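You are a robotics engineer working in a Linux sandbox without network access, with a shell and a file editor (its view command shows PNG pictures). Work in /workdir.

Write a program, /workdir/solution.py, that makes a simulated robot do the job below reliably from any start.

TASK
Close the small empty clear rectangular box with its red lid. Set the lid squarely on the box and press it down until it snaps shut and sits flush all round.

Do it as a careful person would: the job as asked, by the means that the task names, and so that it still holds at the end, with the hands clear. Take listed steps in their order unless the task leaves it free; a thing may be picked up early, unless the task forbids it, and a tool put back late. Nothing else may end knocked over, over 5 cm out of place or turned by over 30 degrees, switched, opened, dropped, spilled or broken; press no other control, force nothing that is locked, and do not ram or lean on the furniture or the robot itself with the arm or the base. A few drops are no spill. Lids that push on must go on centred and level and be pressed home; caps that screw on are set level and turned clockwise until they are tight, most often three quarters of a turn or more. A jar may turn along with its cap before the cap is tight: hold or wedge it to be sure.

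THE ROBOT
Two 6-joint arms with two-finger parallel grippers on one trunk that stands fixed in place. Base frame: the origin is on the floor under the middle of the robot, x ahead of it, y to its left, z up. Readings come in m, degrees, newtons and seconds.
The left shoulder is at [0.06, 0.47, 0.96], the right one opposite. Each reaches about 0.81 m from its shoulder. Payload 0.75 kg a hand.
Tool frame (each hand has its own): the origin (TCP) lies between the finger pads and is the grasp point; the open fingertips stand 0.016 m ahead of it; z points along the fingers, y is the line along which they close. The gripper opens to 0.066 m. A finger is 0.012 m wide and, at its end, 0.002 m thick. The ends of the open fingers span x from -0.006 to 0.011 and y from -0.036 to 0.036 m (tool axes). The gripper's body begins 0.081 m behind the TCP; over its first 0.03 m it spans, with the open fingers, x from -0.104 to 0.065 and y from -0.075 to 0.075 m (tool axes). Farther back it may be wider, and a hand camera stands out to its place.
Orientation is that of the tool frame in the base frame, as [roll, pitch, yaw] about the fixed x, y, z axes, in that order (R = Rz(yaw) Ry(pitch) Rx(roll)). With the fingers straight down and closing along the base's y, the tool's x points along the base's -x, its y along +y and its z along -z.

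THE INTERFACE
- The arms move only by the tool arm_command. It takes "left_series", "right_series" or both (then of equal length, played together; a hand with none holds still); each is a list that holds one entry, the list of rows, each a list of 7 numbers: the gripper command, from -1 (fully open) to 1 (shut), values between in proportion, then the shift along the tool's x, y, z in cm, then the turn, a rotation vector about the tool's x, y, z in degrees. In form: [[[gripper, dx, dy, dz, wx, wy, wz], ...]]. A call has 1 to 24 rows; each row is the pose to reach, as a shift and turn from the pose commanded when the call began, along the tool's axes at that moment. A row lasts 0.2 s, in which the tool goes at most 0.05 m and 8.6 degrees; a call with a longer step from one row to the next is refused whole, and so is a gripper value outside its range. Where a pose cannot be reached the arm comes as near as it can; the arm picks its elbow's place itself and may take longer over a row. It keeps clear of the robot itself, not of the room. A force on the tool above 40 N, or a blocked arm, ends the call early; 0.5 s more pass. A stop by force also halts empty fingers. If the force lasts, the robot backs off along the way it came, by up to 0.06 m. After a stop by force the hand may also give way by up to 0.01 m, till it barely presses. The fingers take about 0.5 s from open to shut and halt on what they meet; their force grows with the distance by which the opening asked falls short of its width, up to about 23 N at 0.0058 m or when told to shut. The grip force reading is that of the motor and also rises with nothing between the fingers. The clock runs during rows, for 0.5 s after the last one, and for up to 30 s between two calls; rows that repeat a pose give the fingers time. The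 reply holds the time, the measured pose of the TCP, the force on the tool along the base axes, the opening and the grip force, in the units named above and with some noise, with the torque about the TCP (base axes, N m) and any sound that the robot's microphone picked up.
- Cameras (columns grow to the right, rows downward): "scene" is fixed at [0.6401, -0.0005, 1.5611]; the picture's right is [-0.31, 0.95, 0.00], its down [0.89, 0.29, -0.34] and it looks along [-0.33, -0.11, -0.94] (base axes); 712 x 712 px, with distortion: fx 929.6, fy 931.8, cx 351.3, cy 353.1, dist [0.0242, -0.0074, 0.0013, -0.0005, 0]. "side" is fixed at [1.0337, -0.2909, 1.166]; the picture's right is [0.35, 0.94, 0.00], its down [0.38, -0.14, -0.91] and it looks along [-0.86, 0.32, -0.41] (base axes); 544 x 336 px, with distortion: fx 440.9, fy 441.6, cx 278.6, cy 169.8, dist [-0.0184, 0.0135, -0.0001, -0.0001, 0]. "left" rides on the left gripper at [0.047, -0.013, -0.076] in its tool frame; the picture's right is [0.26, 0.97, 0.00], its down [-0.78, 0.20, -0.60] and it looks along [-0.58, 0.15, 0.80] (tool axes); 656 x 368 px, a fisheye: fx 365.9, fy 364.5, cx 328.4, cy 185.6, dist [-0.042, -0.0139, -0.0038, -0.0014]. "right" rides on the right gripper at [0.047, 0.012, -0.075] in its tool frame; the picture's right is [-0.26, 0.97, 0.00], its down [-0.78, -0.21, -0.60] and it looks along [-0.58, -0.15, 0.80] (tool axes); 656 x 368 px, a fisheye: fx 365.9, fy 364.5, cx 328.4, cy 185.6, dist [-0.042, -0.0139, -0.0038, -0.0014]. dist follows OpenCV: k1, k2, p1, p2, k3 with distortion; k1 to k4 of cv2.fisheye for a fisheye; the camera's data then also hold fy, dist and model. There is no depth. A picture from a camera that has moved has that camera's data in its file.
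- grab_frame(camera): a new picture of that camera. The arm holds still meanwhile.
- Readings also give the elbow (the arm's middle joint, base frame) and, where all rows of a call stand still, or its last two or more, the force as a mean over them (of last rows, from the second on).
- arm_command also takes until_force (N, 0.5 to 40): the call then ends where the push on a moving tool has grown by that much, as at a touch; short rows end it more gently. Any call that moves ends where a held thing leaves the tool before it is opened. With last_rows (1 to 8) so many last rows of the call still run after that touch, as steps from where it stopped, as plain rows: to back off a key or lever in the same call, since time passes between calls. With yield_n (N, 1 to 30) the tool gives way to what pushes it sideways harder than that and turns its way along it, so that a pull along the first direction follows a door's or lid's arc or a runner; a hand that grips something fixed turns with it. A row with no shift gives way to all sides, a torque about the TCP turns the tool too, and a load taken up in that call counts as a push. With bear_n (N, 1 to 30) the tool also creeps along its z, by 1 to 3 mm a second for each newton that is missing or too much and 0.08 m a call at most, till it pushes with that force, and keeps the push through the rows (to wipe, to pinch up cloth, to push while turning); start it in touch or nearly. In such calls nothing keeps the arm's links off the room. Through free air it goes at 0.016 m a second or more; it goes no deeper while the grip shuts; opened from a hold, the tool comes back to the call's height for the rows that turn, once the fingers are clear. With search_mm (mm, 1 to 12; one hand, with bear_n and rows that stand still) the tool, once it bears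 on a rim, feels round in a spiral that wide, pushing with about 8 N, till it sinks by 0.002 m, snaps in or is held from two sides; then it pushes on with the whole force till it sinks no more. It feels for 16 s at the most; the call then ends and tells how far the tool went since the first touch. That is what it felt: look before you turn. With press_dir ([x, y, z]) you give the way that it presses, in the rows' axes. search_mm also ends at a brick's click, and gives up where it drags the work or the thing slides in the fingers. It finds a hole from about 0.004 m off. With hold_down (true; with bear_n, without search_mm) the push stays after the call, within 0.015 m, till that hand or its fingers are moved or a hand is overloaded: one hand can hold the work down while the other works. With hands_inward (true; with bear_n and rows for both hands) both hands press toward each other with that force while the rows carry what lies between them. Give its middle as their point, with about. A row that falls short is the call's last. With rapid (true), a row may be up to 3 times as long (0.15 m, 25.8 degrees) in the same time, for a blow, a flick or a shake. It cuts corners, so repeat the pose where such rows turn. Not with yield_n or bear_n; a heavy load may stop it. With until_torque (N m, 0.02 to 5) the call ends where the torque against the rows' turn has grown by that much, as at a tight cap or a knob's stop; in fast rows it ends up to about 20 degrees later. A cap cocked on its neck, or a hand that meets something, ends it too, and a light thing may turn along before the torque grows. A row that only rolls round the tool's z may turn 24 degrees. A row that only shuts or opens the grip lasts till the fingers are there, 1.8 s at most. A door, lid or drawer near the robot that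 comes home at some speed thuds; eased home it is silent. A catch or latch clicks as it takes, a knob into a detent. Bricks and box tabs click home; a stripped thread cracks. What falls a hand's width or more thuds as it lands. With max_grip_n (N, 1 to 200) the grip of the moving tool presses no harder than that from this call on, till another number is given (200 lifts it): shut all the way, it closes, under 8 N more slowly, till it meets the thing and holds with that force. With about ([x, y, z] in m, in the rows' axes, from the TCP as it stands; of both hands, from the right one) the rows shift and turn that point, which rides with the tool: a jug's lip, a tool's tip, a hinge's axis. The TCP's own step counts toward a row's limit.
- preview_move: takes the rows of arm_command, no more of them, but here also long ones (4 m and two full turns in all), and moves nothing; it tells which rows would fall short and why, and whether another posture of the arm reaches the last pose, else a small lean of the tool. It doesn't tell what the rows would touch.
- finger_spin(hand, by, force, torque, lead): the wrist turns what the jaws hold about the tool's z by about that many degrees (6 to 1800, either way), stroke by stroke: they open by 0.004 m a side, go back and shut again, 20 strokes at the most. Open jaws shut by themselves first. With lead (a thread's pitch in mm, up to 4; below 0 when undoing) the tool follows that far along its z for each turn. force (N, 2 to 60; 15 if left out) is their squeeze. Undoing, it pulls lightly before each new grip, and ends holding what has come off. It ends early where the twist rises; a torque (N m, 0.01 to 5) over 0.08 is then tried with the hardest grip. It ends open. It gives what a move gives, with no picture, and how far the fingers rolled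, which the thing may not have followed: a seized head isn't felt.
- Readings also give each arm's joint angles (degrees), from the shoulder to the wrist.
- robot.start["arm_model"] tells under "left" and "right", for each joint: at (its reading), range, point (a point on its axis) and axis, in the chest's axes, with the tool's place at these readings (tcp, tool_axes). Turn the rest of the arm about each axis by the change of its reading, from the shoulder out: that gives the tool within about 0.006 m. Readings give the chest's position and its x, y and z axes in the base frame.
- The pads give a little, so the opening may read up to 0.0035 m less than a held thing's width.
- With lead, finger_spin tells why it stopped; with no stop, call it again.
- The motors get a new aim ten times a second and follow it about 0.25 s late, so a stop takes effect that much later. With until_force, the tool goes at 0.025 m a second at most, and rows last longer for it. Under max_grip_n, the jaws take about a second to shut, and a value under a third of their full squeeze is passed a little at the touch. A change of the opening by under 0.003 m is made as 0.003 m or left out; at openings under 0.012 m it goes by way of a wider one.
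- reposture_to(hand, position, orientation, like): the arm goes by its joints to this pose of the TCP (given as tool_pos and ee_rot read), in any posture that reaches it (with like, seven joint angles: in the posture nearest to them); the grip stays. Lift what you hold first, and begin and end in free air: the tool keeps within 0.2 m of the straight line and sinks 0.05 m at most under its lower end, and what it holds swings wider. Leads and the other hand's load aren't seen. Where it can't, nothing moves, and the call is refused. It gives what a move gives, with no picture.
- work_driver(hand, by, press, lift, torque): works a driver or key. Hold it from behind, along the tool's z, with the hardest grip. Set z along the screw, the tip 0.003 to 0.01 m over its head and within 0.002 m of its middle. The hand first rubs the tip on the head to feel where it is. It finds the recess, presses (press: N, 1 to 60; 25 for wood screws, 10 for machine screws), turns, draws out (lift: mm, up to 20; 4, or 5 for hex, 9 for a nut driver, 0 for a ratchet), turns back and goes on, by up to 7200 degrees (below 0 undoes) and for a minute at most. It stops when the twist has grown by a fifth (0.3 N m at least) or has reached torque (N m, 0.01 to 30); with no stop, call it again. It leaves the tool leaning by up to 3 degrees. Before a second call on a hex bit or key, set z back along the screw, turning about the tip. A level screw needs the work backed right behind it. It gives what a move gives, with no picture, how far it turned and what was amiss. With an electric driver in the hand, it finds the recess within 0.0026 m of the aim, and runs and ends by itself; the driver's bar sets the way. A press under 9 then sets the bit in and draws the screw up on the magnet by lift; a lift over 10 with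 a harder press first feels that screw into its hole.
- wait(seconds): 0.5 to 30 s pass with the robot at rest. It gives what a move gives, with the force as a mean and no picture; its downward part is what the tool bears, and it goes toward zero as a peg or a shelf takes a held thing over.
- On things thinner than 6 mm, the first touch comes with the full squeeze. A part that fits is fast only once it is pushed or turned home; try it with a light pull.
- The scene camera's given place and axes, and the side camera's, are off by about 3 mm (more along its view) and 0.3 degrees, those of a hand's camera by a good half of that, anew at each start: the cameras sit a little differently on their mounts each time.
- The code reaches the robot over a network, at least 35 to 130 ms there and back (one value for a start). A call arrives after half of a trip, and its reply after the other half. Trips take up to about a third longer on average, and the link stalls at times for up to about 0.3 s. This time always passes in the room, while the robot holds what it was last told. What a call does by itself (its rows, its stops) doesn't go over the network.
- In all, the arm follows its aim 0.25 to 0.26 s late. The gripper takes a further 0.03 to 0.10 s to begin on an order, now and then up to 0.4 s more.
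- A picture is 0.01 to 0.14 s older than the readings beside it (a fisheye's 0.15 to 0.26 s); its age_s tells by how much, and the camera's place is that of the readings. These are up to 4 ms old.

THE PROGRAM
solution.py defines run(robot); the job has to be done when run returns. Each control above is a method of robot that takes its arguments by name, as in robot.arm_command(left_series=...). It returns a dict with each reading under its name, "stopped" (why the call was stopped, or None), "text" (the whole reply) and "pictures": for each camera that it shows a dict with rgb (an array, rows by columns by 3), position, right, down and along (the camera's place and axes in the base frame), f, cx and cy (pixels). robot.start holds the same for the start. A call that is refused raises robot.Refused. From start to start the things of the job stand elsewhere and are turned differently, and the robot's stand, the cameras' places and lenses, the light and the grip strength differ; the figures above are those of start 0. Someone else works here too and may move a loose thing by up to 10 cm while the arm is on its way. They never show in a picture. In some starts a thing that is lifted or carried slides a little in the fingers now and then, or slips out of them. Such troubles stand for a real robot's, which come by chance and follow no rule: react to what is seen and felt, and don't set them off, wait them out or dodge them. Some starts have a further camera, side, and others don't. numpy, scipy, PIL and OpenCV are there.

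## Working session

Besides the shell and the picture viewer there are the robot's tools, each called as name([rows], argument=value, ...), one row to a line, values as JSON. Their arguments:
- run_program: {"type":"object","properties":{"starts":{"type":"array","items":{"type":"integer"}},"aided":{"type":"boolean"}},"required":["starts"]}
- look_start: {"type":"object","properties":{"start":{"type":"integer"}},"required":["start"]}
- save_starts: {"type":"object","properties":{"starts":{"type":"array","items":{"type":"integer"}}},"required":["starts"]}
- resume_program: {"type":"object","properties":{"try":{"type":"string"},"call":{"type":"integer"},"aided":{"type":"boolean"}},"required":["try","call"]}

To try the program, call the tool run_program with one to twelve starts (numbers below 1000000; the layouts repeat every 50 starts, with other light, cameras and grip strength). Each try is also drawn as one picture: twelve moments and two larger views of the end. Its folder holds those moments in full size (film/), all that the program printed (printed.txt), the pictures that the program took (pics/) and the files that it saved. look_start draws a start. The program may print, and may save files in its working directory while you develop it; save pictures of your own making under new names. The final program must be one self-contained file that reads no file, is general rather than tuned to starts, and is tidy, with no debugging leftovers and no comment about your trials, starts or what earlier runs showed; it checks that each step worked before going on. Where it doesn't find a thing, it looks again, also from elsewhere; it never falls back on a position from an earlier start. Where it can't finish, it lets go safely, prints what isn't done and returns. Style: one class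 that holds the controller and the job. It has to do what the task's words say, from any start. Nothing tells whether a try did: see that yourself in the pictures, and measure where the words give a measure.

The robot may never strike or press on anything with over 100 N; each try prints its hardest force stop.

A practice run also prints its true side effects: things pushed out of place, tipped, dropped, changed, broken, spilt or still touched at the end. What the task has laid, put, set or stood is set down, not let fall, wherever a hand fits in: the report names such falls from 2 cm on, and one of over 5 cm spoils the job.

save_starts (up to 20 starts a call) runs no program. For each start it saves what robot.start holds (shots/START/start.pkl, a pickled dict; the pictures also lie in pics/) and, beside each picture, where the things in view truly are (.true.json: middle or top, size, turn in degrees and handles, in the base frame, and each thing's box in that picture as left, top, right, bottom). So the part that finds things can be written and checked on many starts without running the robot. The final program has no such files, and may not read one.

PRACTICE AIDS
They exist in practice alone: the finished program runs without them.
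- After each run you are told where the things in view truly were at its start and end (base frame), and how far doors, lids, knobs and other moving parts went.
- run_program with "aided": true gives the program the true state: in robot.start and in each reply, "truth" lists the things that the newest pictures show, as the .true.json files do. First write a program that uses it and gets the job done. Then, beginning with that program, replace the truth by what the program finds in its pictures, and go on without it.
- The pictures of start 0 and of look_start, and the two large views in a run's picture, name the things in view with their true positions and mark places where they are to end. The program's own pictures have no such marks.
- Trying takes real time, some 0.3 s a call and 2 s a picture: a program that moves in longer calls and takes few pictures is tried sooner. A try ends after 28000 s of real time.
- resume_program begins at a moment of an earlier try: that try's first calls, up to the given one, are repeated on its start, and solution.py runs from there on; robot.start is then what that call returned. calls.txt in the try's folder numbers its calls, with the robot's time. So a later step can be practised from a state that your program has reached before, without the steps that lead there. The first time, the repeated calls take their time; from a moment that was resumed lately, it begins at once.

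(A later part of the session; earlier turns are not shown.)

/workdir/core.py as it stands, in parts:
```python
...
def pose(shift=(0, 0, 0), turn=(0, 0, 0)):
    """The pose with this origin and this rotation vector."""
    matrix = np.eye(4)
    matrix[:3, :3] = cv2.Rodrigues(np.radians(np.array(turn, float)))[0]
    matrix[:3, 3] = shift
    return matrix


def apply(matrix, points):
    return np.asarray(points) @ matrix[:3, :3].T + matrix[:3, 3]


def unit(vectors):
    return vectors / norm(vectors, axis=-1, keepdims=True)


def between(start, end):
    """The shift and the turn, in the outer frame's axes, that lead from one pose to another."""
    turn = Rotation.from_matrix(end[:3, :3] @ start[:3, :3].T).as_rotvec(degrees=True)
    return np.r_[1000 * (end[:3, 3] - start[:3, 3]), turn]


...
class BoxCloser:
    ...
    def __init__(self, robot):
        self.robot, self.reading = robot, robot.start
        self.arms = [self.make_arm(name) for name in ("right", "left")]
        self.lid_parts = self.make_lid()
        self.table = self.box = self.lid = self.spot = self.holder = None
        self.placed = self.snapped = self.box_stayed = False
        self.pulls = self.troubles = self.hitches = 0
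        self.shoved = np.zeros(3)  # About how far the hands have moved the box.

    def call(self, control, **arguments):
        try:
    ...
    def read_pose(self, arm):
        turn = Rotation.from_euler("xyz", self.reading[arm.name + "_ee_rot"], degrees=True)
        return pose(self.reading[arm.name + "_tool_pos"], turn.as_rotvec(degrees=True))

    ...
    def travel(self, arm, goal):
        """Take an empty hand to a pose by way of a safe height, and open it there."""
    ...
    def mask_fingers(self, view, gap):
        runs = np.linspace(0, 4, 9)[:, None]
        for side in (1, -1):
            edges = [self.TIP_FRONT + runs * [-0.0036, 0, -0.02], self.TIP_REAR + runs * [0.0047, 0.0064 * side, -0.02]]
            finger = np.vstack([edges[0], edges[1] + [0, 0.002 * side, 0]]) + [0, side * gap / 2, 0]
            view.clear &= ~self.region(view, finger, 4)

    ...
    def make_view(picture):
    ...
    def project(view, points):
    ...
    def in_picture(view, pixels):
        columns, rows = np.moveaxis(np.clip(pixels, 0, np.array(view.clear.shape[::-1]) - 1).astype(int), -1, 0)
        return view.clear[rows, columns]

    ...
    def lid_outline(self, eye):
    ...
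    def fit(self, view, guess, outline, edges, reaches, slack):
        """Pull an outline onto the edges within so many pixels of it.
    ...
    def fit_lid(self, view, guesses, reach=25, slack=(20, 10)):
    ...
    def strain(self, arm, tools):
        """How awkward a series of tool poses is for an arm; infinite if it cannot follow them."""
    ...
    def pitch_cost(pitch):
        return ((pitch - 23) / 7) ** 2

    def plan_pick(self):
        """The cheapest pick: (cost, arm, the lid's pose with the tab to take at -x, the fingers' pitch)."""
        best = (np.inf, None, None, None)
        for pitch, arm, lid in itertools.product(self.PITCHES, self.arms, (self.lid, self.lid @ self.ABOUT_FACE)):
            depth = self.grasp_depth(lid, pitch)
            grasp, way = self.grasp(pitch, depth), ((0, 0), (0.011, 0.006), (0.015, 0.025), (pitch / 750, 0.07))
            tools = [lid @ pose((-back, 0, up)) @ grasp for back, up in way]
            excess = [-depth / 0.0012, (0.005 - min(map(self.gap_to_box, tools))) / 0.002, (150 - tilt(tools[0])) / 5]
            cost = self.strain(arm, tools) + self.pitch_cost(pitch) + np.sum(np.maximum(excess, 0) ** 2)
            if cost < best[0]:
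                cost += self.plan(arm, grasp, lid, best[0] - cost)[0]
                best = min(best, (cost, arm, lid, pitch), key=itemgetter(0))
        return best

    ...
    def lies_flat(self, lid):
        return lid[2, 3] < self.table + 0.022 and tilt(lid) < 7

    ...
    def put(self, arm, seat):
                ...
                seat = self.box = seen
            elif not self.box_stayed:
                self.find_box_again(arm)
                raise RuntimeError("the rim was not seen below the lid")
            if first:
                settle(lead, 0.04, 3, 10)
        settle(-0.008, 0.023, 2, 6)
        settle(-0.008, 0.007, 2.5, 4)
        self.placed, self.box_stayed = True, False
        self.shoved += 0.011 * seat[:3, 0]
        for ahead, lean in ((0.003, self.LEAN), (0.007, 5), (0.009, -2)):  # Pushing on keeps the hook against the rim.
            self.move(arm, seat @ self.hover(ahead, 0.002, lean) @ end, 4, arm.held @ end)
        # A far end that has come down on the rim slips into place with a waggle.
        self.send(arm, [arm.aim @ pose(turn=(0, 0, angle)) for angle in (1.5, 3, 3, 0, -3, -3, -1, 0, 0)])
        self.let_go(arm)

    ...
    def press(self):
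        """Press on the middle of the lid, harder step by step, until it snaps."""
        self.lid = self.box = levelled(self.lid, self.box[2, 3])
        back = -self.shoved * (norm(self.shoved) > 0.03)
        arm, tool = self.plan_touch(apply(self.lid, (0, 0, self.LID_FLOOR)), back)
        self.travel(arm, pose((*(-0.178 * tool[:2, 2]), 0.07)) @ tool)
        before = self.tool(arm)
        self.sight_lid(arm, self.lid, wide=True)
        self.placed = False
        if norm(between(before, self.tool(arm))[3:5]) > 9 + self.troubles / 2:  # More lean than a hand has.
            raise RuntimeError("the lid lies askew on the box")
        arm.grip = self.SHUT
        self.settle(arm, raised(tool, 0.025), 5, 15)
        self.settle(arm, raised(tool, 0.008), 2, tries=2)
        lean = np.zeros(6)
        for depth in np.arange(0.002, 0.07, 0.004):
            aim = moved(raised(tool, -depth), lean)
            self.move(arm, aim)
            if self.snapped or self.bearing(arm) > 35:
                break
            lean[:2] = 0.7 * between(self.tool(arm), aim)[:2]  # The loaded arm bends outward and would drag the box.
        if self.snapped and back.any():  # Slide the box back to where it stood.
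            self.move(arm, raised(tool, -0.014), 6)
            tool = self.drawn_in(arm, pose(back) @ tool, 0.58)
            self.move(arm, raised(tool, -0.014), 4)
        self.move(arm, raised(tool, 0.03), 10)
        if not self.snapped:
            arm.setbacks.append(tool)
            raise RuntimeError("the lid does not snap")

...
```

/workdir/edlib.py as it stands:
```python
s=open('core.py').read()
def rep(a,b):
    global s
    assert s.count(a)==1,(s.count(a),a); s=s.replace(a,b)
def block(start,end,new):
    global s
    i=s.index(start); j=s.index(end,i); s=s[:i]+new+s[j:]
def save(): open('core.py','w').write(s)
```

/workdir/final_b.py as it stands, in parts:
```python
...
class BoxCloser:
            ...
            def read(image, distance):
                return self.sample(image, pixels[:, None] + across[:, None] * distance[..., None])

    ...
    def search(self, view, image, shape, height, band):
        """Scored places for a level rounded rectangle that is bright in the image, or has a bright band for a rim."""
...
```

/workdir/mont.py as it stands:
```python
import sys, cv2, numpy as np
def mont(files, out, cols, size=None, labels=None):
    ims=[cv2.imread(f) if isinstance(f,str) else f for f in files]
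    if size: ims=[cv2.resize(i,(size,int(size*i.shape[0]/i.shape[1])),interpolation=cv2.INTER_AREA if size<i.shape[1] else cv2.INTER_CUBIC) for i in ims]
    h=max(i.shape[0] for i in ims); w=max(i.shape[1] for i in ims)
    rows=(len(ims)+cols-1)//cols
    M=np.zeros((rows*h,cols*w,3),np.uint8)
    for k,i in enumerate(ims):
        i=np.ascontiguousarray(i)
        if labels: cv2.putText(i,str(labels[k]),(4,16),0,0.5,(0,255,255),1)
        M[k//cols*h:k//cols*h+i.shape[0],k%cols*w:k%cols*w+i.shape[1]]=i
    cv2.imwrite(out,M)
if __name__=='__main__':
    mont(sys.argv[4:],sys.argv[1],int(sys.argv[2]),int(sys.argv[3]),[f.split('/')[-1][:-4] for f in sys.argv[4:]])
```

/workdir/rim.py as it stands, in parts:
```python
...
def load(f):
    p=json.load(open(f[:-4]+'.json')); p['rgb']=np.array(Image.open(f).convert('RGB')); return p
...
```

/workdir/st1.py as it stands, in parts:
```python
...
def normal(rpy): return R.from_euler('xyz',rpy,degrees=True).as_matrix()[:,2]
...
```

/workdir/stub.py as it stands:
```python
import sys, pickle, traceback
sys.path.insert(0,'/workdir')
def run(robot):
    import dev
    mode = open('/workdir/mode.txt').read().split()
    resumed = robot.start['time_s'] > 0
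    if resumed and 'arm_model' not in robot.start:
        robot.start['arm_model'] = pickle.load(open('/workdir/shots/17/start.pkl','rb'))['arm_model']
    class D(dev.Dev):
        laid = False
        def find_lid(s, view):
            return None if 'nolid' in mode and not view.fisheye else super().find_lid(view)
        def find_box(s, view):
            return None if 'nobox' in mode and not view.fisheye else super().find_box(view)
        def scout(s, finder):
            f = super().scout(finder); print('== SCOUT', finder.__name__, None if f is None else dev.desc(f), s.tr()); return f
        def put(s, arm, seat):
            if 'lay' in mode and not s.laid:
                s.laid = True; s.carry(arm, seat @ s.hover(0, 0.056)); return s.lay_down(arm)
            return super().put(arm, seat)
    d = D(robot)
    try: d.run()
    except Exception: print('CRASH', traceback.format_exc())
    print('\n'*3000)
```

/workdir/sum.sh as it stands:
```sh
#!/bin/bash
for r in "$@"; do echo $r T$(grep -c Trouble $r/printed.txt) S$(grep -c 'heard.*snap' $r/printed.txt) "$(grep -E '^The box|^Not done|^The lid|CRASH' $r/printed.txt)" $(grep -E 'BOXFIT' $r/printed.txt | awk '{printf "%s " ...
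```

View /workdir/runs/072_start1009/film.png

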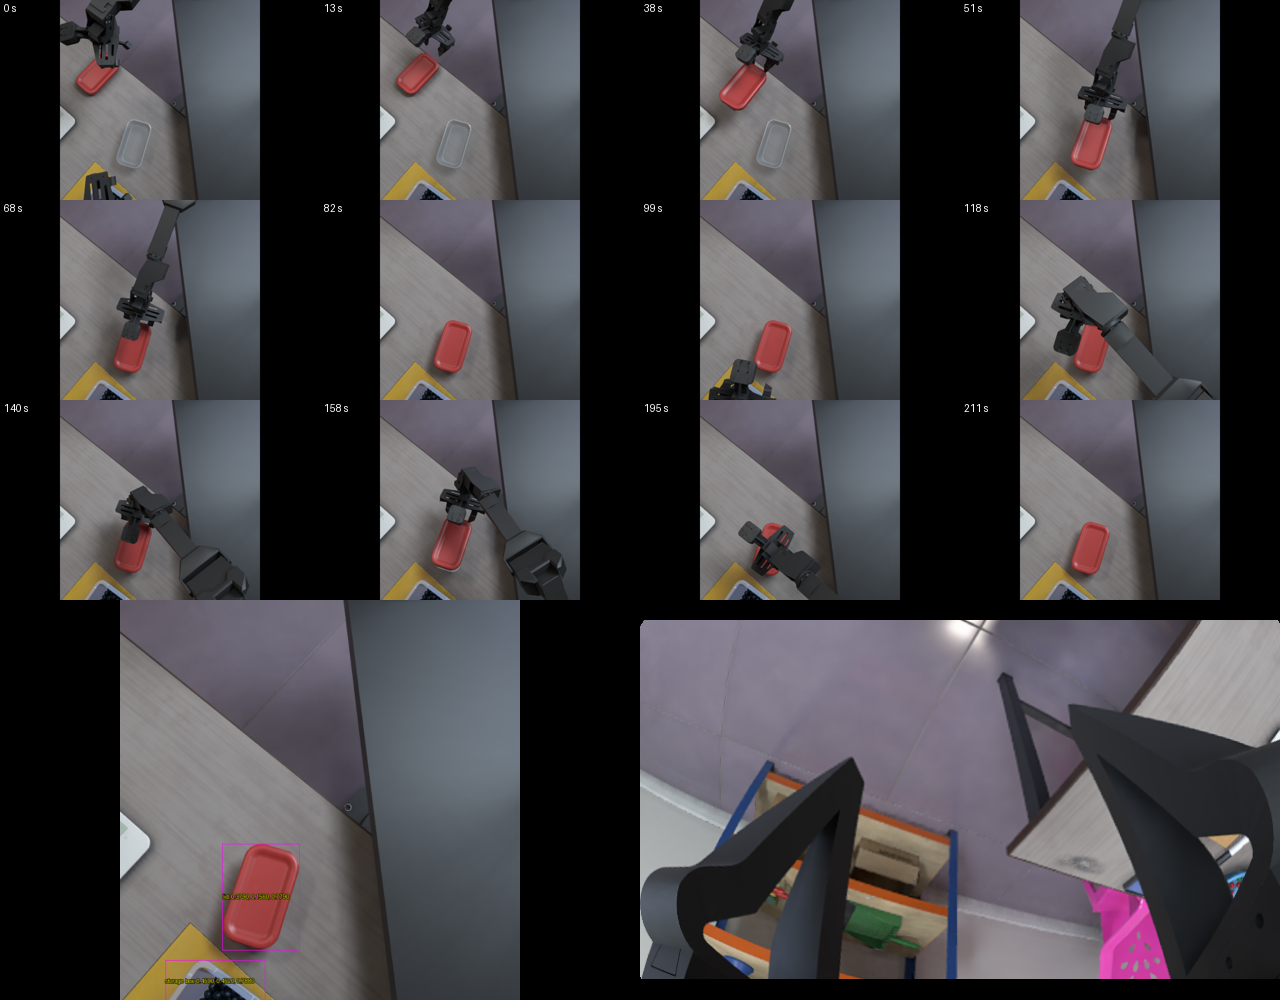

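```bash
cd /workdir; cat runs/072_start1009/calls.txt | cut -c1-150 | sed -n 40,125p; ls runs/072_start1009/pics | grep png | tr '\n' ' '
```

```text
40 60.1 s arm_command
41 62.1 s arm_command
42 64.8 s arm_command
43 67.9 s arm_command
44 70.4 s arm_command
45 72.2 s arm_command
46 74.3 s arm_command
47 76.6 s arm_command
48 81.5 s arm_command
49 81.7 s grab_frame
50 85.5 s arm_command
51 87.4 s arm_command
52 87.5 s grab_frame
53 89.7 s arm_command
54 92.7 s arm_command
55 92.9 s grab_frame
56 99.1 s arm_command
57 101.2 s arm_command
58 101.3 s grab_frame
59 103.3 s arm_command
60 105.4 s arm_command
61 110.9 s arm_command
62 111.0 s grab_frame
63 117.5 s arm_command
64 119.2 s arm_command
65 121.3 s arm_command
66 121.4 s grab_frame
67 123.7 s arm_command
68 125.2 s arm_command
69 125.3 s grab_frame
70 127.2 s arm_command
71 128.9 s arm_command
72 130.4 s arm_command
73 131.8 s arm_command
74 133.2 s arm_command
75 134.7 s arm_command
76 134.8 s grab_frame
77 136.7 s arm_command
78 138.6 s arm_command
79 140.3 s arm_command
80 142.1 s arm_command
81 142.3 s grab_frame
82 144.3 s arm_command
83 144.5 s grab_frame
84 146.6 s arm_command
85 146.8 s grab_frame
86 148.6 s arm_command
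87 148.7 s grab_frame
88 148.9 s grab_frame
89 150.5 s arm_command
90 150.7 s grab_frame
91 152.5 s arm_command
92 152.7 s grab_frame
93 155.0 s arm_command
94 156.5 s arm_command
95 157.9 s arm_command
96 160.0 s arm_command
97 161.4 s arm_command
98 163.5 s arm_command
99 166.0 s arm_command
100 169.0 s arm_command
101 171.5 s arm_command
102 173.3 s arm_command
103 175.4 s arm_command
104 177.6 s arm_command
105 183.1 s arm_command
106 184.6 s arm_command
107 184.7 s grab_frame
108 188.5 s arm_command
109 190.3 s arm_command
110 190.5 s grab_frame
111 193.1 s arm_command
112 194.6 s arm_command
113 196.2 s arm_command
114 197.7 s arm_command
115 199.2 s arm_command
116 200.6 s arm_command
117 202.1 s arm_command
118 203.5 s arm_command
119 205.8 s arm_command
120 207.8 s arm_command
121 210.9 s arm_command
122 211.0 s grab_frame
000_left.png 000_right.png 000_scene.png 000_side.png 004_scene.png 008_right.png 010_right.png 014_right.png 022_right.png 025_right.png 027_right.png 030_right.png 032_right.png 035_right.png 036_scene.png 042_right.png 045_right.png 062_scene.png 066_left.png 070_scene.png 074_left.png 079_scene.png 084_left.png 088_left.png 096_left.png 102_left.png 104_left.png 106_left.png 109_left.png 110_scene.png 112_left.png 114_left.png 132_scene.png 135_left.png 149_scene.png 
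```

```bash
cd /workdir && cat probe.py && cp probe.py solution.py && python mont.py /tmp/m.png 3 560 runs/072_start1009/pics/042_right.png runs/072_start1009/pics/045_right.png runs/072_start1009/pics/066_left.png runs/072_start1009/pics/074_left.png runs/072_start1009/pics/084_left.png runs/072_start1009/pics/135_left.png
```

```text
def run(robot):
    seen = {}
    for reply in [robot.start] + [robot.grab_frame(camera=c) for c in ("right", "left")]:
        for t in reply.get("truth") or []:
            if t["name"] in ("lid", "sample box"):
                seen[t["name"]] = t
    for t in seen.values():
        print("PROBE", t["name"], t["centre"], "yaw", t["yaw"], "tilt", t["tilt"])
```

resume_program(try="072_start1009", call=52, aided=true)

```text
start 1009: the program ran to its end; ended at 88 s after 2 calls; force stops 0; side effects: none; picture: runs/073_start1009/film.png
truly, at the start (base frame, m): sample box middle [0.367, 0.142, 0.75], turned 69.0 degrees; lid middle [0.495, -0.141, 0.738], turned -135.0 degrees; storage box middle [0.458, 0.451, 0.788], turned -129.0 degrees; kitchen scale tare button middle [0.692, -0.043, 0.739], slid to -0.0 (shut 0.0, open 0.002); kitchen scale middle [0.714, 0.057, 0.729], turned -45.0 degrees
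truly, at the end (base frame, m): sample box middle [0.371, 0.151, 0.75], turned 69.0 degrees; lid middle [0.371, 0.152, 0.781], turned -111.0 degrees; storage box middle [0.458, 0.451, 0.788], turned -129.0 degrees; kitchen scale middle [0.714, 0.057, 0.729], turned -45.0 degrees
truly, parts that move: kitchen scale tare button slides from 0 (shut) to 2 (open) mm: -0 at the start, -0 to -0 on the way, -0 at the end; black cord lock plunger slides from 0 (shut) to 3 (open) mm: -0 at the start, -0 to -0 on the way, -0 at the end
PROBE sample box [0.371, 0.151, 0.75] yaw 69.0 tilt 0
PROBE lid [0.371, 0.152, 0.781] yaw -111.0 tilt 0
```

```bash
cd /workdir && cp final_b.py solution.py
```

```text
(no output)
```

View /tmp/m.png

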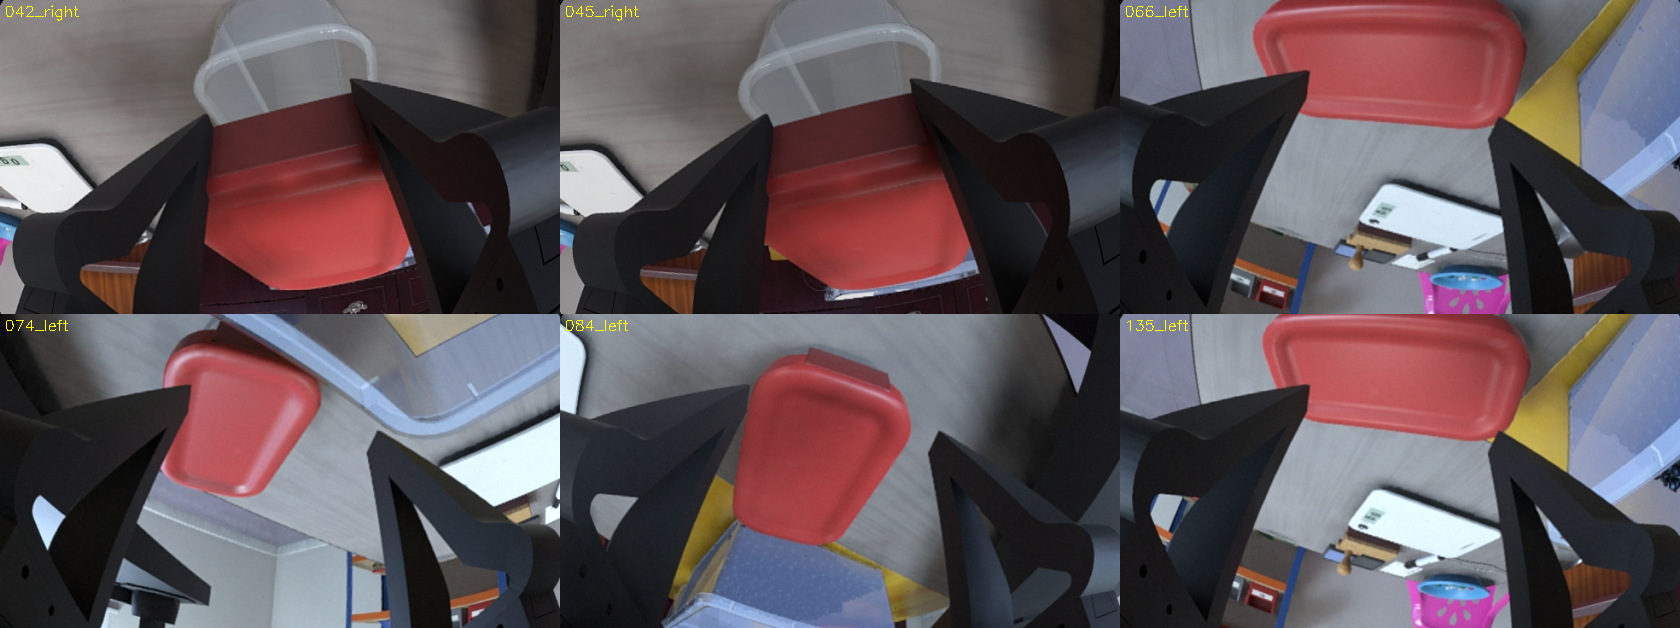

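```bash
cd /workdir && cmp solution.py final_b.py && cmp core.py final_b.py && cat mode.txt && cat > t47.py <<'EOF'
import glob,re,numpy as np
rows=[]
for f in sorted(glob.glob('runs/0[2-7]*/printed.txt')):
    L=[l for l in open(f).read().split('\n') if l.strip()]
    for i,l in enumerate(L):
        if l.startswith('== press'):
            for m in L[i+1:i+8]:
                g=re.search(r'lid (left|right) share ([\d.]+) .* d \[([^\]]*)\]',m)
                if g:
                    d=np.array(g.group(3).split(),float); t=re.search(r'lid \[[^\]]*\] \S+ t(\d+)',m)
                    rows.append((np.hypot(d[3],d[4]),f.split('/')[1],g.group(1),float(g.group(2)),d,t and int(t.group(1)))); break
rows.sort(key=lambda r:-r[0])
print(len(rows))
for r in rows[:32]: print(round(r[0],1),*r[1:])
lv=np.array([r[0] for r in rows if r[5]==0]); print(len(lv),np.percentile(lv,[50,75,90,95,99]))
EOF
python t47.py; cat t46.py
```

```text
normal
162
15.5 069_start591 left 0.77 [ 7.5 -8.2 -5.7 11.5 10.4 -0.1] 0
11.5 031_start265 left 0.96 [-2.5  2.8  3.4 -8.8  7.4  0.3] 9
10.0 032_start309 left 0.96 [ 6.7  2.1  5.2  4.5 -8.9 -5.8] 7
8.7 029_start255 right 1.0 [ 19.  -42.3  13.2  -8.3   2.5  -3. ] 10
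8.6 029_start255 left 1.0 [ 22.9 -26.9   7.2  -8.3  -2.2   1.9] 11
8.1 068_start41 left 0.92 [12.2  4.7  3.   7.6 -2.7 -3.9] 7
7.9 029_start255 right 1.0 [ 20.  -36.8  12.1  -7.8   1.3  -3.3] 10
6.8 069_start541 left 0.82 [-2.  -4.1  3.7  5.7 -3.7 -5.2] 7
6.5 026_start127 right 1.01 [ 8.1 -4.9 -0.9  3.1  5.7 -8.8] 0
6.0 032_start305 right 1.0 [  3.6 -11.4   4.2   1.9   5.7  -3.4] 0
6.0 021_start17 left 0.61 [5.1 7.3 1.7 3.4 4.9 2.5] 4
5.9 026_start105 right 1.0 [  4.1 -13.9   4.2   2.    5.5  -3.2] 0
5.6 026_start108 right 1.01 [ 4.9 -4.7 -3.  -4.4 -3.4  5.9] 0
5.5 030_start255 right 1.01 [-16.9  12.9  29.8   2.4   4.9  -1.8] 0
5.4 029_start255 left 1.0 [33.9  7.   3.9 -1.4 -5.2  1.3] 7
5.3 031_start258 right 1.0 [-0.8 -2.5 -2.4 -4.4 -3.   6.3] 0
5.3 033_start358 right 0.98 [-3.9 -1.6 -2.5 -4.4 -3.   5.9] 0
4.9 027_start159 left 1.01 [-3.6  7.2  1.6  4.7 -1.5 -5.6] 0
4.8 021_start3 left 0.58 [-3.1  1.8  9.6 -3.8  2.9  2.3] 0
4.8 031_start253 left 1.0 [ 2.6 -5.8  2.1 -3.6  3.1  2.4] 0
4.7 020_start3 left 0.68 [-3.2  2.3 10.  -3.4  3.3  2.2] 0
4.7 032_start309 left 0.98 [ 5.6  2.7 -1.3  4.4 -1.7 -5.4] 0
4.7 033_start359 left 0.98 [-0.3  0.8 -2.5  4.5 -1.4 -5.7] 0
4.7 028_start209 left 0.98 [-0.6  5.5 -0.2  4.5 -1.3 -5.7] 0
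4.6 020_start9 left 0.79 [ 0.9  2.9  4.5  4.3 -1.7 -6. ] 0
4.6 033_start353 left 0.97 [-0.1 -3.3  2.6 -3.6  2.9  2.3] 0
4.6 027_start153 left 0.91 [-5.7 -2.6  7.2 -3.7  2.7  2.5] 0
4.1 032_start318 left 0.93 [-5.7 -5.4 -1.6  3.7 -1.7 -5.2] 0
3.8 026_start118 left 0.98 [-5.4 -1.  -3.1  3.7 -0.9 -5.4] 0
3.6 020_start2 left 0.63 [-3.8 11.8 -8.3  0.6  3.6  4.7] 0
3.6 028_start202 left 0.98 [-3.3  6.4 -6.   0.1  3.6  4.5] 0
3.5 026_start122 left 0.9 [ 4.9  9.   6.5  3.1 -1.7 -0.6] 4
150 [2.06033942 3.01325416 4.62986762 5.14907728 6.25319065]
import pickle,json,glob,sys
from core import *
run=sys.argv[1]; want=[int(a) for a in sys.argv[2:]]
rec=pickle.load(open(run+'/rec.pkl','rb'))
pics=[p for p in sorted(glob.glob(run+'/pics/*.png')) if not p.split('/')[-1].startswith('000')]
st=pickle.load(open('shots/41/start.pkl','rb')); b=BoxCloser(SimpleNamespace(start=st))
out=[]
for r,p in zip(rec,pics):
    if r['n'] not in want: continue
    d=json.load(open(p[:-3]+'json')); im=cv2.imread(p); d['rgb']=im[...,::-1]
    v=b.make_view(d); v.pose=r['pose']
    big=cv2.resize(im,None,fx=1,fy=1)
    for (g,a,f,s),c in zip(r['fits'],((0,255,0),(255,255,0))):
        pts,_=b.lid_outline(apply(inv(f),v.pose[:3,3]))
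        for u in b.project(v,apply(f,pts)): cv2.circle(big,tuple(int(round(x)) for x in u),1,c,-1)
    out.append(np.hstack([big,cv2.cvtColor(np.clip(v.red*600,0,255).astype(np.uint8),cv2.COLOR_GRAY2BGR)]))
cv2.imwrite('/tmp/v.png',np.vstack(out))
```

```bash
cd /workdir && cat > t48.py <<'EOF'
import pickle,json,glob,sys
from core import *
np.set_printoptions(precision=3,suppress=True,linewidth=200)
st=pickle.load(open('shots/41/start.pkl','rb')); b=BoxCloser(SimpleNamespace(start=st))
out=[]
for p,lid in (('runs/072_start1009/pics/066_left.png',pose((0.371,0.152,0.7735),(0,0,69))),('runs/072_start1009/pics/135_left.png',pose((0.379,0.156,0.7735),(0,0,68)))):
    d=json.load(open(p[:-3]+'json')); im=cv2.imread(p); d['rgb']=im[...,::-1]
    v=b.make_view(d); v.lid=v.red
    # finger mask
    tool=v.pose@inv(pose((0.047,-0.013,-0.076),Rotation.from_matrix(np.array([[0.26,0.97,0],[-0.78,0.2,-0.6],[-0.58,0.15,0.8]]).T).as_rotvec(degrees=True)))
    keep=v.pose; v.pose=inv(tool)@keep; b.mask_fingers(v,0.066); v.pose=keep
    for x,y in itertools.product((0,-0.03,0.03),repeat=2):
        f=b.fit(v,lid@pose((x,y,0)),b.lid_outline,b.red_edges,[40,25,15,8,5,3,3],(20,10))
        print(x,y,round(f.share,2),between(lid,f.pose),np.sqrt(np.diag(inv(f.information)))[3:])
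    f=b.fit_lid(v,[lid@pose((x,y,0)) for x,y in itertools.product((0,-0.03,0.03),repeat=2)],40); print('best',f.share,between(lid,f.pose))
    pts,_=b.lid_outline(apply(inv(f.pose),v.pose[:3,3]))
    im=cv2.copyMakeBorder(im,60,0,0,0,0)
    for u in b.project(v,apply(f.pose,pts)): cv2.circle(im,(int(round(u[0])),int(round(u[1]))+60),1,(0,255,0),-1)
    out.append(im)
cv2.imwrite('/tmp/v.png',np.hstack(out))
EOF
python t48.py; grep -vE '^\s*$' runs/069_start591/printed.txt | grep -A6 '== press' | cut -c1-200
```

```text
0 0 0.65 [ 8.571  0.541 -9.301  8.887  5.522 -3.587] [0.317 0.238 0.343]
0 -0.03 0.65 [ 8.582  0.543 -9.313  8.871  5.533 -3.601] [0.318 0.241 0.344]
0 0.03 0.65 [ 8.522  0.526 -9.251  8.938  5.525 -3.546] [0.316 0.236 0.341]
-0.03 0 0.67 [ 8.571  0.518 -9.293  8.911  5.524 -3.592] [0.32  0.241 0.343]
-0.03 -0.03 0.65 [ 8.546  0.527 -9.281  8.912  5.533 -3.573] [0.319 0.24  0.343]
-0.03 0.03 0.66 [ 8.505  0.523 -9.235  8.934  5.534 -3.565] [0.317 0.237 0.342]
0.03 0 0.65 [ 8.514  0.542 -9.234  8.901  5.551 -3.585] [0.318 0.241 0.343]
0.03 -0.03 0.65 [ 8.616  0.546 -9.353  8.847  5.52  -3.612] [0.319 0.241 0.347]
0.03 0.03 0.65 [ 8.535  0.53  -9.26   8.925  5.529 -3.566] [0.316 0.237 0.341]
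best 0.6696428571428571 [ 8.571  0.518 -9.293  8.911  5.524 -3.592]
0 0 0.71 [ 5.856  4.689 -8.693  9.39   5.31  -2.602] [0.319 0.247 0.35 ]
0 -0.03 0.7 [ 5.9    4.687 -8.733  9.375  5.299 -2.617] [0.319 0.247 0.35 ]
0 0.03 0.71 [ 5.825  4.692 -8.663  9.399  5.317 -2.59 ] [0.319 0.247 0.35 ]
-0.03 0 0.71 [ 5.837  4.687 -8.674  9.394  5.314 -2.598] [0.319 0.247 0.35 ]
-0.03 -0.03 0.7 [ 5.894  4.682 -8.726  9.375  5.311 -2.621] [0.32  0.248 0.352]
-0.03 0.03 0.71 [ 5.801  4.69  -8.636  9.408  5.324 -2.586] [0.319 0.246 0.349]
0.03 0 0.71 [ 5.878  4.69  -8.71   9.376  5.309 -2.618] [0.32  0.248 0.351]
0.03 -0.03 0.69 [ 5.946  4.688 -8.764  9.349  5.314 -2.655] [0.319 0.247 0.352]
0.03 0.03 0.71 [ 5.836  4.693 -8.674  9.394  5.313 -2.594] [0.319 0.247 0.35 ]
best 0.7169811320754716 [ 5.86   4.687 -8.69   9.392  5.318 -2.609]
== press call 95 t 163.0
    96 l err [-2.1  3.1 -0.3 -0.2  0.2  0.3] q [28. 25. 80.  0. 55. -0.] F [-14.3, 8.9, -1.4] gap 0.066 lag [-0.19  0.09 -2.43  0.2   0.37  0.56]  box [0.589, 0.187, 0.75] -133.0 t0 lid [0.589, 0.187,
    97 l err [ 0.   0.5  2.8 -0.4 -0.2  0.2] q [28. 29. 86.  0. 45. -0.] F [2.8, 0.1, 6.7] gap 0.066 lag [-0.19  0.09 -2.43  0.2   0.37  0.56]  box [0.589, 0.187, 0.75] -133.0 t0 lid [0.589, 0.187, 0.
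  [98] lid left share 0.77 [0.5959 0.1799 0.7683] rpy [15.5 -1.4 47.2] d [ 7.5 -8.2 -5.7 11.5 10.4 -0.1]  box [0.589, 0.187, 0.75] -133.0 t0 lid [0.589, 0.187, 0.781] 47.0 t0
Trouble: the lid is not where it was
== recover call 98 t 168.7
    99 l err [-1.7 -0.  -3.5 -0.2  0.3  0.1] q [28. 25. 80.  1. 54. -0.] F [1.4, -1.4, -9.3] gap 0.066 lag [-0.15  0.15 -1.6   0.7  -0.1   0.5 ]  box [0.589, 0.187, 0.75] -133.0 t0 lid [0.589, 0.187, 
--
== press call 101 t 173.8
    102 l err [-1.  -0.5 -2.3 -0.5  0.5  0.2] q [28. 26. 79.  1. 55. -0.] F [-13.1, 7.5, 0.3] gap 0.066 lag [-0.15  0.15 -1.6   0.7  -0.1   0.5 ]  box [0.589, 0.187, 0.75] -133.0 t0 lid [0.589, 0.187,
    103 l err [-1.6 -1.9 -0.9 -0.5  0.3  0.1] q [28. 30. 85.  1. 45. -0.] F [2.8, -1.4, 5.8] gap 0.066 lag [-0.15  0.15 -1.6   0.7  -0.1   0.5 ]  box [0.589, 0.187, 0.75] -133.0 t0 lid [0.589, 0.187, 
  [104] lid left share 0.73 [0.5862 0.1882 0.7701] rpy [ 1.5  0.4 45.1] d [-2.2  0.2 -3.9  0.7  1.4 -2.3]  box [0.589, 0.187, 0.75] -133.0 t0 lid [0.589, 0.187, 0.781] 47.0 t0
     cal left [ 0.2 -0.4  0.5 -0.6 -1.3  2.6] rest [ 2.6 -1.3 -0.8 -0.5 -0.4 -0.2]
    105 l err [-3.1 -0.9 -3.5 -0.5  0.2  0.4] q [28. 46. 65.  2. 50. -3.] F [-19.4, 10.3, 2.0] gap 0.0 lag [-0.25  0.15 -1.6   0.92 -1.25  0.5 ] 
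    106 l err [ 2.7 -1.5  0.8 -0.5  0.   0.4] q [27. 48. 64.  2. 49. -4.] F [-17.4, 8.5, 3.4] gap 0.0 lag [-0.15  0.15 -1.6   0.47 -0.26  0.5 ] 
```

View /tmp/v.png

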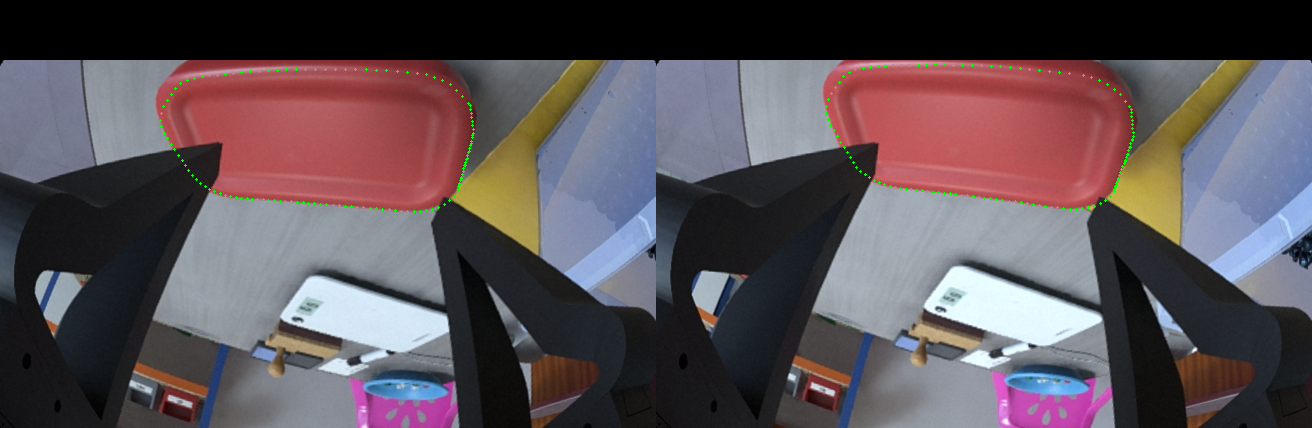

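```bash
cd /workdir && cat > t49.py <<'EOF'
import pickle,json
from core import *
np.set_printoptions(precision=2,suppress=True,linewidth=200)
st=pickle.load(open('shots/41/start.pkl','rb')); b=BoxCloser(SimpleNamespace(start=st))
rng=np.random.default_rng(0)
views={}
for arm in b.arms:
    v=b.make_view(st['pictures'][arm.name]); v.pose=inv(b.read_pose(arm))@v.pose; b.mask_fingers(v,0.066); views[arm.name]=(v,v.pose.copy())
errs=[pose(rng.normal(0,0.007,3),rng.normal(0,2.5,3)) for _ in range(8)]
def quality(pitch,back,up):
    vis,sig=[],[]
    for name,(v,mount) in views.items():
        for yaw in range(0,180,30):
            lid=pose(turn=(0,0,yaw))
            tool=pose((-back,0,b.LID_FLOOR+up))@pose(turn=(0,-pitch,0))@b.DOWN@pose(-b.TIP_REAR)
            for e in errs:
                v.pose=tool@e@mount
                pts,n=b.lid_outline(apply(inv(lid),v.pose[:3,3])); pts=apply(lid,pts); n=n@lid[:3,:3].T
                px=b.project(v,pts); ok=b.in_picture(v,px); sc=norm(b.project(v,pts+n/1000)-px,axis=1)
                J=(np.c_[n,np.radians(1000*np.cross(pts,n))]*sc[:,None])[ok]
                C=inv(J.T@J+1e-6*np.eye(6)); vis.append(ok.mean()); sig.append(np.sqrt(C[3,3]+C[4,4]))
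    return np.array([np.mean(vis),np.min(vis),np.median(sig),np.max(sig)])
for pitch in (20,34,48):
    base=0.178*np.sin(np.radians(pitch))
    for up in (0.07,0.09):
        for extra in (0,0.015,0.03,0.045,0.06):
            print(pitch,up,round(base+extra,3),quality(pitch,base+extra,up))
EOF
python t49.py
```

```text
20 0.07 0.061 [0.61 0.46 0.57 1.12]
20 0.07 0.076 [0.68 0.48 0.51 0.87]
20 0.07 0.091 [0.74 0.51 0.49 0.87]
20 0.07 0.106 [0.8  0.56 0.41 1.67]
20 0.07 0.121 [0.83 0.66 0.39 1.89]
20 0.09 0.061 [0.59 0.45 0.74 1.41]
20 0.09 0.076 [0.66 0.48 0.6  1.11]
20 0.09 0.091 [0.73 0.5  0.54 0.95]
20 0.09 0.106 [0.8  0.53 0.51 0.83]
20 0.09 0.121 [0.85 0.58 0.43 1.21]
34 0.07 0.1 [0.71 0.5  0.46 0.94]
34 0.07 0.115 [0.77 0.5  0.4  0.67]
34 0.07 0.13 [0.84 0.55 0.34 0.7 ]
34 0.07 0.145 [0.88 0.66 0.33 0.95]
34 0.07 0.16 [0.9  0.69 0.33 0.84]
34 0.09 0.1 [0.64 0.49 0.57 1.38]
34 0.09 0.115 [0.71 0.53 0.52 1.2 ]
34 0.09 0.13 [0.78 0.57 0.45 0.77]
34 0.09 0.145 [0.85 0.59 0.38 0.67]
34 0.09 0.16 [0.91 0.65 0.36 0.89]
48 0.07 0.132 [0.71 0.5  0.43 1.1 ]
48 0.07 0.147 [0.78 0.51 0.38 1.01]
48 0.07 0.162 [0.84 0.54 0.3  0.6 ]
48 0.07 0.177 [0.9  0.58 0.28 0.56]
48 0.07 0.192 [0.94 0.63 0.28 0.57]
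48 0.09 0.132 [0.58 0.42 0.61 2.13]
48 0.09 0.147 [0.64 0.45 0.53 1.8 ]
48 0.09 0.162 [0.7  0.48 0.5  1.43]
48 0.09 0.177 [0.78 0.51 0.45 1.31]
48 0.09 0.192 [0.84 0.54 0.34 0.71]
```

```bash
cd /workdir && cp core.py core_v17.py && cat > e9.py <<'EOF'
from edlib import *
rep("""        self.travel(arm, pose((*(-0.178 * tool[:2, 2]), 0.07)) @ tool)
""","""        self.travel(arm, pose((*(-0.18 * tool[:2, 2] - 0.05 * unit(tool[:2, 2])), 0.09)) @ tool)
""")
rep("""        self.shoved = np.zeros(3)  # About how far the hands have moved the box.
""","""        self.shoved = np.zeros(3)  # About how far the hands have moved the box.
        self.way_in = np.zeros(3)  # The direction in which a hand has come to the box unhindered.
""")
rep("""            cost = self.strain(arm, tools) + self.pitch_cost(pitch) + np.sum(np.maximum(excess, 0) ** 2)
""","""            untried = not self.lies_flat(lid) and lid[:3, 0] @ self.way_in < 0
            cost = self.strain(arm, tools) + self.pitch_cost(pitch) + np.sum(np.maximum(excess, 0) ** 2) + 5 * untried
""")
rep("""        self.placed, self.box_stayed = True, False
""","""        self.placed, self.box_stayed, self.way_in = True, False, seat[:3, 0]
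""")
save()
EOF
python e9.py && cp stub.py solution.py && awk 'length>130' core.py | head
```

```text
(no output)
```

run_program(starts=[1009,591,309,265,1003,1007], aided=true)

```text
start 1009: the program ran to its end; ended at 101 s after 59 calls; force stops 0; side effects: none; picture: runs/074_start1009/film.png
truly, at the start (base frame, m): sample box middle [0.367, 0.142, 0.75], turned 69.0 degrees; lid middle [0.495, -0.141, 0.738], turned -135.0 degrees; storage box middle [0.458, 0.451, 0.788], turned -129.0 degrees; kitchen scale tare button middle [0.692, -0.043, 0.739], slid to -0.0 (shut 0.0, open 0.002); kitchen scale middle [0.714, 0.057, 0.729], turned -45.0 degrees
truly, at the end (base frame, m): sample box middle [0.371, 0.148, 0.75], turned 69.0 degrees; storage box middle [0.458, 0.451, 0.788], turned -129.0 degrees; lid middle [0.371, 0.148, 0.779], turned -111.0 degrees; plastic dish middle [0.364, 0.759, 0.739], turned -135.0 degrees
truly, parts that move: kitchen scale tare button slides from 0 (shut) to 2 (open) mm: -0 at the start, -0 to -0 on the way, -0 at the end; black cord lock plunger slides from 0 (shut) to 3 (open) mm: -0 at the start, -0 to -0 on the way, -0 at the end

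start 591: the program ran to its end; ended at 154 s after 83 calls; force stops 0; side effects: none; picture: runs/074_start591/film.png
truly, at the start (base frame, m): sample box middle [0.588, 0.098, 0.75], turned -134.0 degrees; lid middle [0.53, -0.177, 0.738], turned -135.0 degrees; storage box middle [0.493, 0.416, 0.788], turned -129.0 degrees
truly, at the end (base frame, m): sample box middle [0.616, 0.147, 0.75], turned -130.0 degrees; storage box middle [0.493, 0.416, 0.788], turned -129.0 degrees; plastic dish middle [0.399, 0.724, 0.739], turned -135.0 degrees; cord lock middle [0.397, 0.781, 0.73], turned 65.0 degrees
truly, parts that move: kitchen scale tare button slides from 0 (shut) to 2 (open) mm: -0 at the start, -0 to -0 on the way, -0 at the end

start 309: the program ran to its end; ended at 114 s after 72 calls; force stops 0; side effects: none; picture: runs/074_start309/film.png
truly, at the start (base frame, m): sample box middle [0.367, 0.142, 0.75], turned 69.0 degrees; lid middle [0.495, -0.141, 0.738], turned -135.0 degrees; storage box middle [0.458, 0.451, 0.788], turned -129.0 degrees; kitchen scale tare button middle [0.692, -0.043, 0.739], slid to -0.0 (shut 0.0, open 0.002); kitchen scale middle [0.714, 0.057, 0.729], turned -45.0 degrees
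truly, at the end (base frame, m): sample box middle [0.371, 0.149, 0.75], turned 69.0 degrees; storage box middle [0.458, 0.451, 0.788], turned -129.0 degrees; lid middle [0.371, 0.149, 0.779], turned -111.0 degrees; plastic dish middle [0.364, 0.759, 0.739], turned -135.0 degrees
truly, parts that move: kitchen scale tare button slides from 0 (shut) to 2 (open) mm: -0 at the start, -0 to -0 on the way, -0 at the end; black cord lock plunger slides from 0 (shut) to 3 (open) mm: -0 at the start, -0 to -0 on the way, -0 at the end

start 265: the program ran to its end; ended at 143 s after 86 calls; force stops 0; side effects: none; picture: runs/074_start265/film.png
truly, at the start (base frame, m): sample box middle [0.419, 0.07, 0.75], turned 152.0 degrees; lid middle [0.53, -0.177, 0.738], turned -135.0 degrees; storage box middle [0.494, 0.416, 0.788], turned -129.0 degrees; kitchen scale tare button middle [0.728, -0.078, 0.739], slid to -0.0 (shut 0.0, open 0.002)
truly, at the end (base frame, m): sample box middle [0.433, 0.066, 0.75], turned 154.0 degrees; storage box middle [0.494, 0.416, 0.788], turned -129.0 degrees; plastic dish middle [0.399, 0.724, 0.739], turned -135.0 degrees
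truly, parts that move: kitchen scale tare button slides from 0 (shut) to 2 (open) mm: -0 at the start, -0 to -0 on the way, -0 at the end

start 1003: the program ran to its end; ended at 147 s after 87 calls; force stops 0; side effects: none; picture: runs/074_start1003/film.png
truly, at the start (base frame, m): sample box middle [0.397, 0.04, 0.75], turned -22.0 degrees; lid middle [0.53, -0.177, 0.738], turned -135.0 degrees; storage box middle [0.494, 0.416, 0.788], turned -129.0 degrees
truly, at the end (base frame, m): sample box middle [0.409, 0.039, 0.75], turned -22.0 degrees; storage box middle [0.494, 0.416, 0.788], turned -129.0 degrees; plastic dish middle [0.399, 0.724, 0.739], turned -135.0 degrees; cord lock without plunger middle [0.399, 0.741, 0.73], turned -95.0 degrees; cord lock middle [0.36, 0.75, 0.73], turned -125.0 degrees; cord lock middle [0.383, 0.755, 0.73], turned 15.0 degrees; cord lock middle [0.422, 0.756, 0.73], turned -165.0 degrees; cord lock middle [0.397, 0.781, 0.73], turned 65.0 degrees
truly, parts that move: kitchen scale tare button slides from 0 (shut) to 2 (open) mm: -0 at the start, -0 to -0 on the way, -0 at the end

start 1007: the program ran to its end; ended at 192 s after 111 calls; force stops 0; side effects: none; picture: runs/074_start1007/film.png
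truly, at the start (base frame, m): sample box middle [0.346, 0.11, 0.75], turned -106.0 degrees; lid middle [0.35, -0.1, 0.738], turned 180.0 degrees; kitchen scale tare button middle [0.559, -0.17, 0.739], slid to -0.0 (shut 0.0, open 0.002); sanding block middle [0.6, -0.265, 0.735], turned -178.0 degrees; kitchen scale middle [0.645, -0.115, 0.729], turned -90.0 degrees; rubber stamp middle [0.575, -0.345, 0.759], turned 180.0 degrees
truly, at the end (base frame, m): sample box middle [0.348, 0.104, 0.75], turned -104.0 degrees; rubber stamp middle [0.575, -0.345, 0.759], turned 180.0 degrees; ink pad middle [0.605, -0.445, 0.728], turned -90.0 degrees; lid middle [0.348, 0.104, 0.779], turned 76.0 degrees; sanding block middle [0.6, -0.265, 0.735], turned -178.0 degrees
truly, parts that move: kitchen scale tare button slides from 0 (shut) to 2 (open) mm: -0 at the start, -0 to -0 on the way, -0 at the end
```

```bash
cd /workdir && cp final_b.py solution.py; ./sum.sh runs/074_*; for r in runs/074_*; do echo "-- $r"; grep -vE '^\s*$' $r/printed.txt | grep -A4 '== press' | grep -E 'lid (left|right)|Trouble' | cut -c1-190; grep Trouble $r/printed.txt | cut -c1-120; done
```

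```text
runs/074_start1003 T0 S1 The box is shut. 0.91 0.89 lid [0.409, 0.039, 0.779] -22.0 t0
runs/074_start1007 T2 S1 The box is shut. 0.89 0.92 lid [0.348, 0.104, 0.779] 76.0 t0
runs/074_start1009 T0 S1 The box is shut. 0.96 0.90 lid [0.371, 0.148, 0.779] -111.0 t0
runs/074_start265 T0 S1 The box is shut. 0.89 0.88 lid [0.433, 0.066, 0.779] -27.0 t0
runs/074_start309 T0 S1 The box is shut. 0.94 0.87 lid [0.371, 0.149, 0.779] -111.0 t0
runs/074_start591 T1 S1 The box is shut. 0.93 0.95 lid [0.616, 0.147, 0.779] -130.0 t0
-- runs/074_start1003
  [77] lid left share 0.98 [0.4042 0.0367 0.7773] rpy [  4.8  -0.9 160.3] d [ -0.5 -10.9   4.   -4.1   2.6   2.6]  box [0.407, 0.041, 0.75] -22.0 t0 lid [0.407, 0.041, 0.781] -22.0 t0
-- runs/074_start1007
  [102] lid left share 1.00 [0.3487 0.1159 0.7645] rpy [ 2.5 -0.3 78.6] d [ 0.5 12.3 -5.3  0.8  2.4  2.4]  box [0.347, 0.105, 0.75] -104.0 t0 lid [0.347, 0.105, 0.781] 76.0 t0
Trouble: the right arm was stopped: stopped in row 6 (right hand): the held thing left the tool; the commanded pose is n
Trouble: the right arm was stopped: stopped in row 16 (right hand): the held thing left the tool; the commanded pose is 
-- runs/074_start1009
  [50] lid left share 0.96 [0.3666 0.1564 0.7646] rpy [ 0.  -4.8 64.1] d [-7.6 -1.7 -5.2  4.4 -1.8 -5.7]  box [0.369, 0.154, 0.75] 70.0 t0 lid [0.369, 0.154, 0.781] -111.0 t0
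-- runs/074_start265
  [75] lid left share 1.01 [0.4283 0.0767 0.767 ] rpy [  1.7  -2.3 153.7] d [-3.9  2.7 -4.1 -0.5  2.8  0.3]  box [0.432, 0.07, 0.75] 154.0 t0 lid [0.432, 0.069, 0.781] -26.0 t0
-- runs/074_start309
  [64] lid left share 0.96 [0.3673 0.1534 0.7642] rpy [-0.4 -4.4 63.2] d [ 5.4  1.2 -3.7  3.9 -2.1 -5.8]  box [0.369, 0.152, 0.75] 69.0 t0 lid [0.369, 0.152, 0.781] -111.0 t0
-- runs/074_start591
  [70] lid left share 0.97 [0.5376 0.0873 0.7682] rpy [ 1.6 -0.3 46.7] d [-2.3  1.5 -6.3  1.3  1.  -2.3]  box [0.54, 0.085, 0.75] -131.0 t0 lid [0.54, 0.085, 0.781] -131.0 t0
Trouble: the rim was not seen below the hand
```

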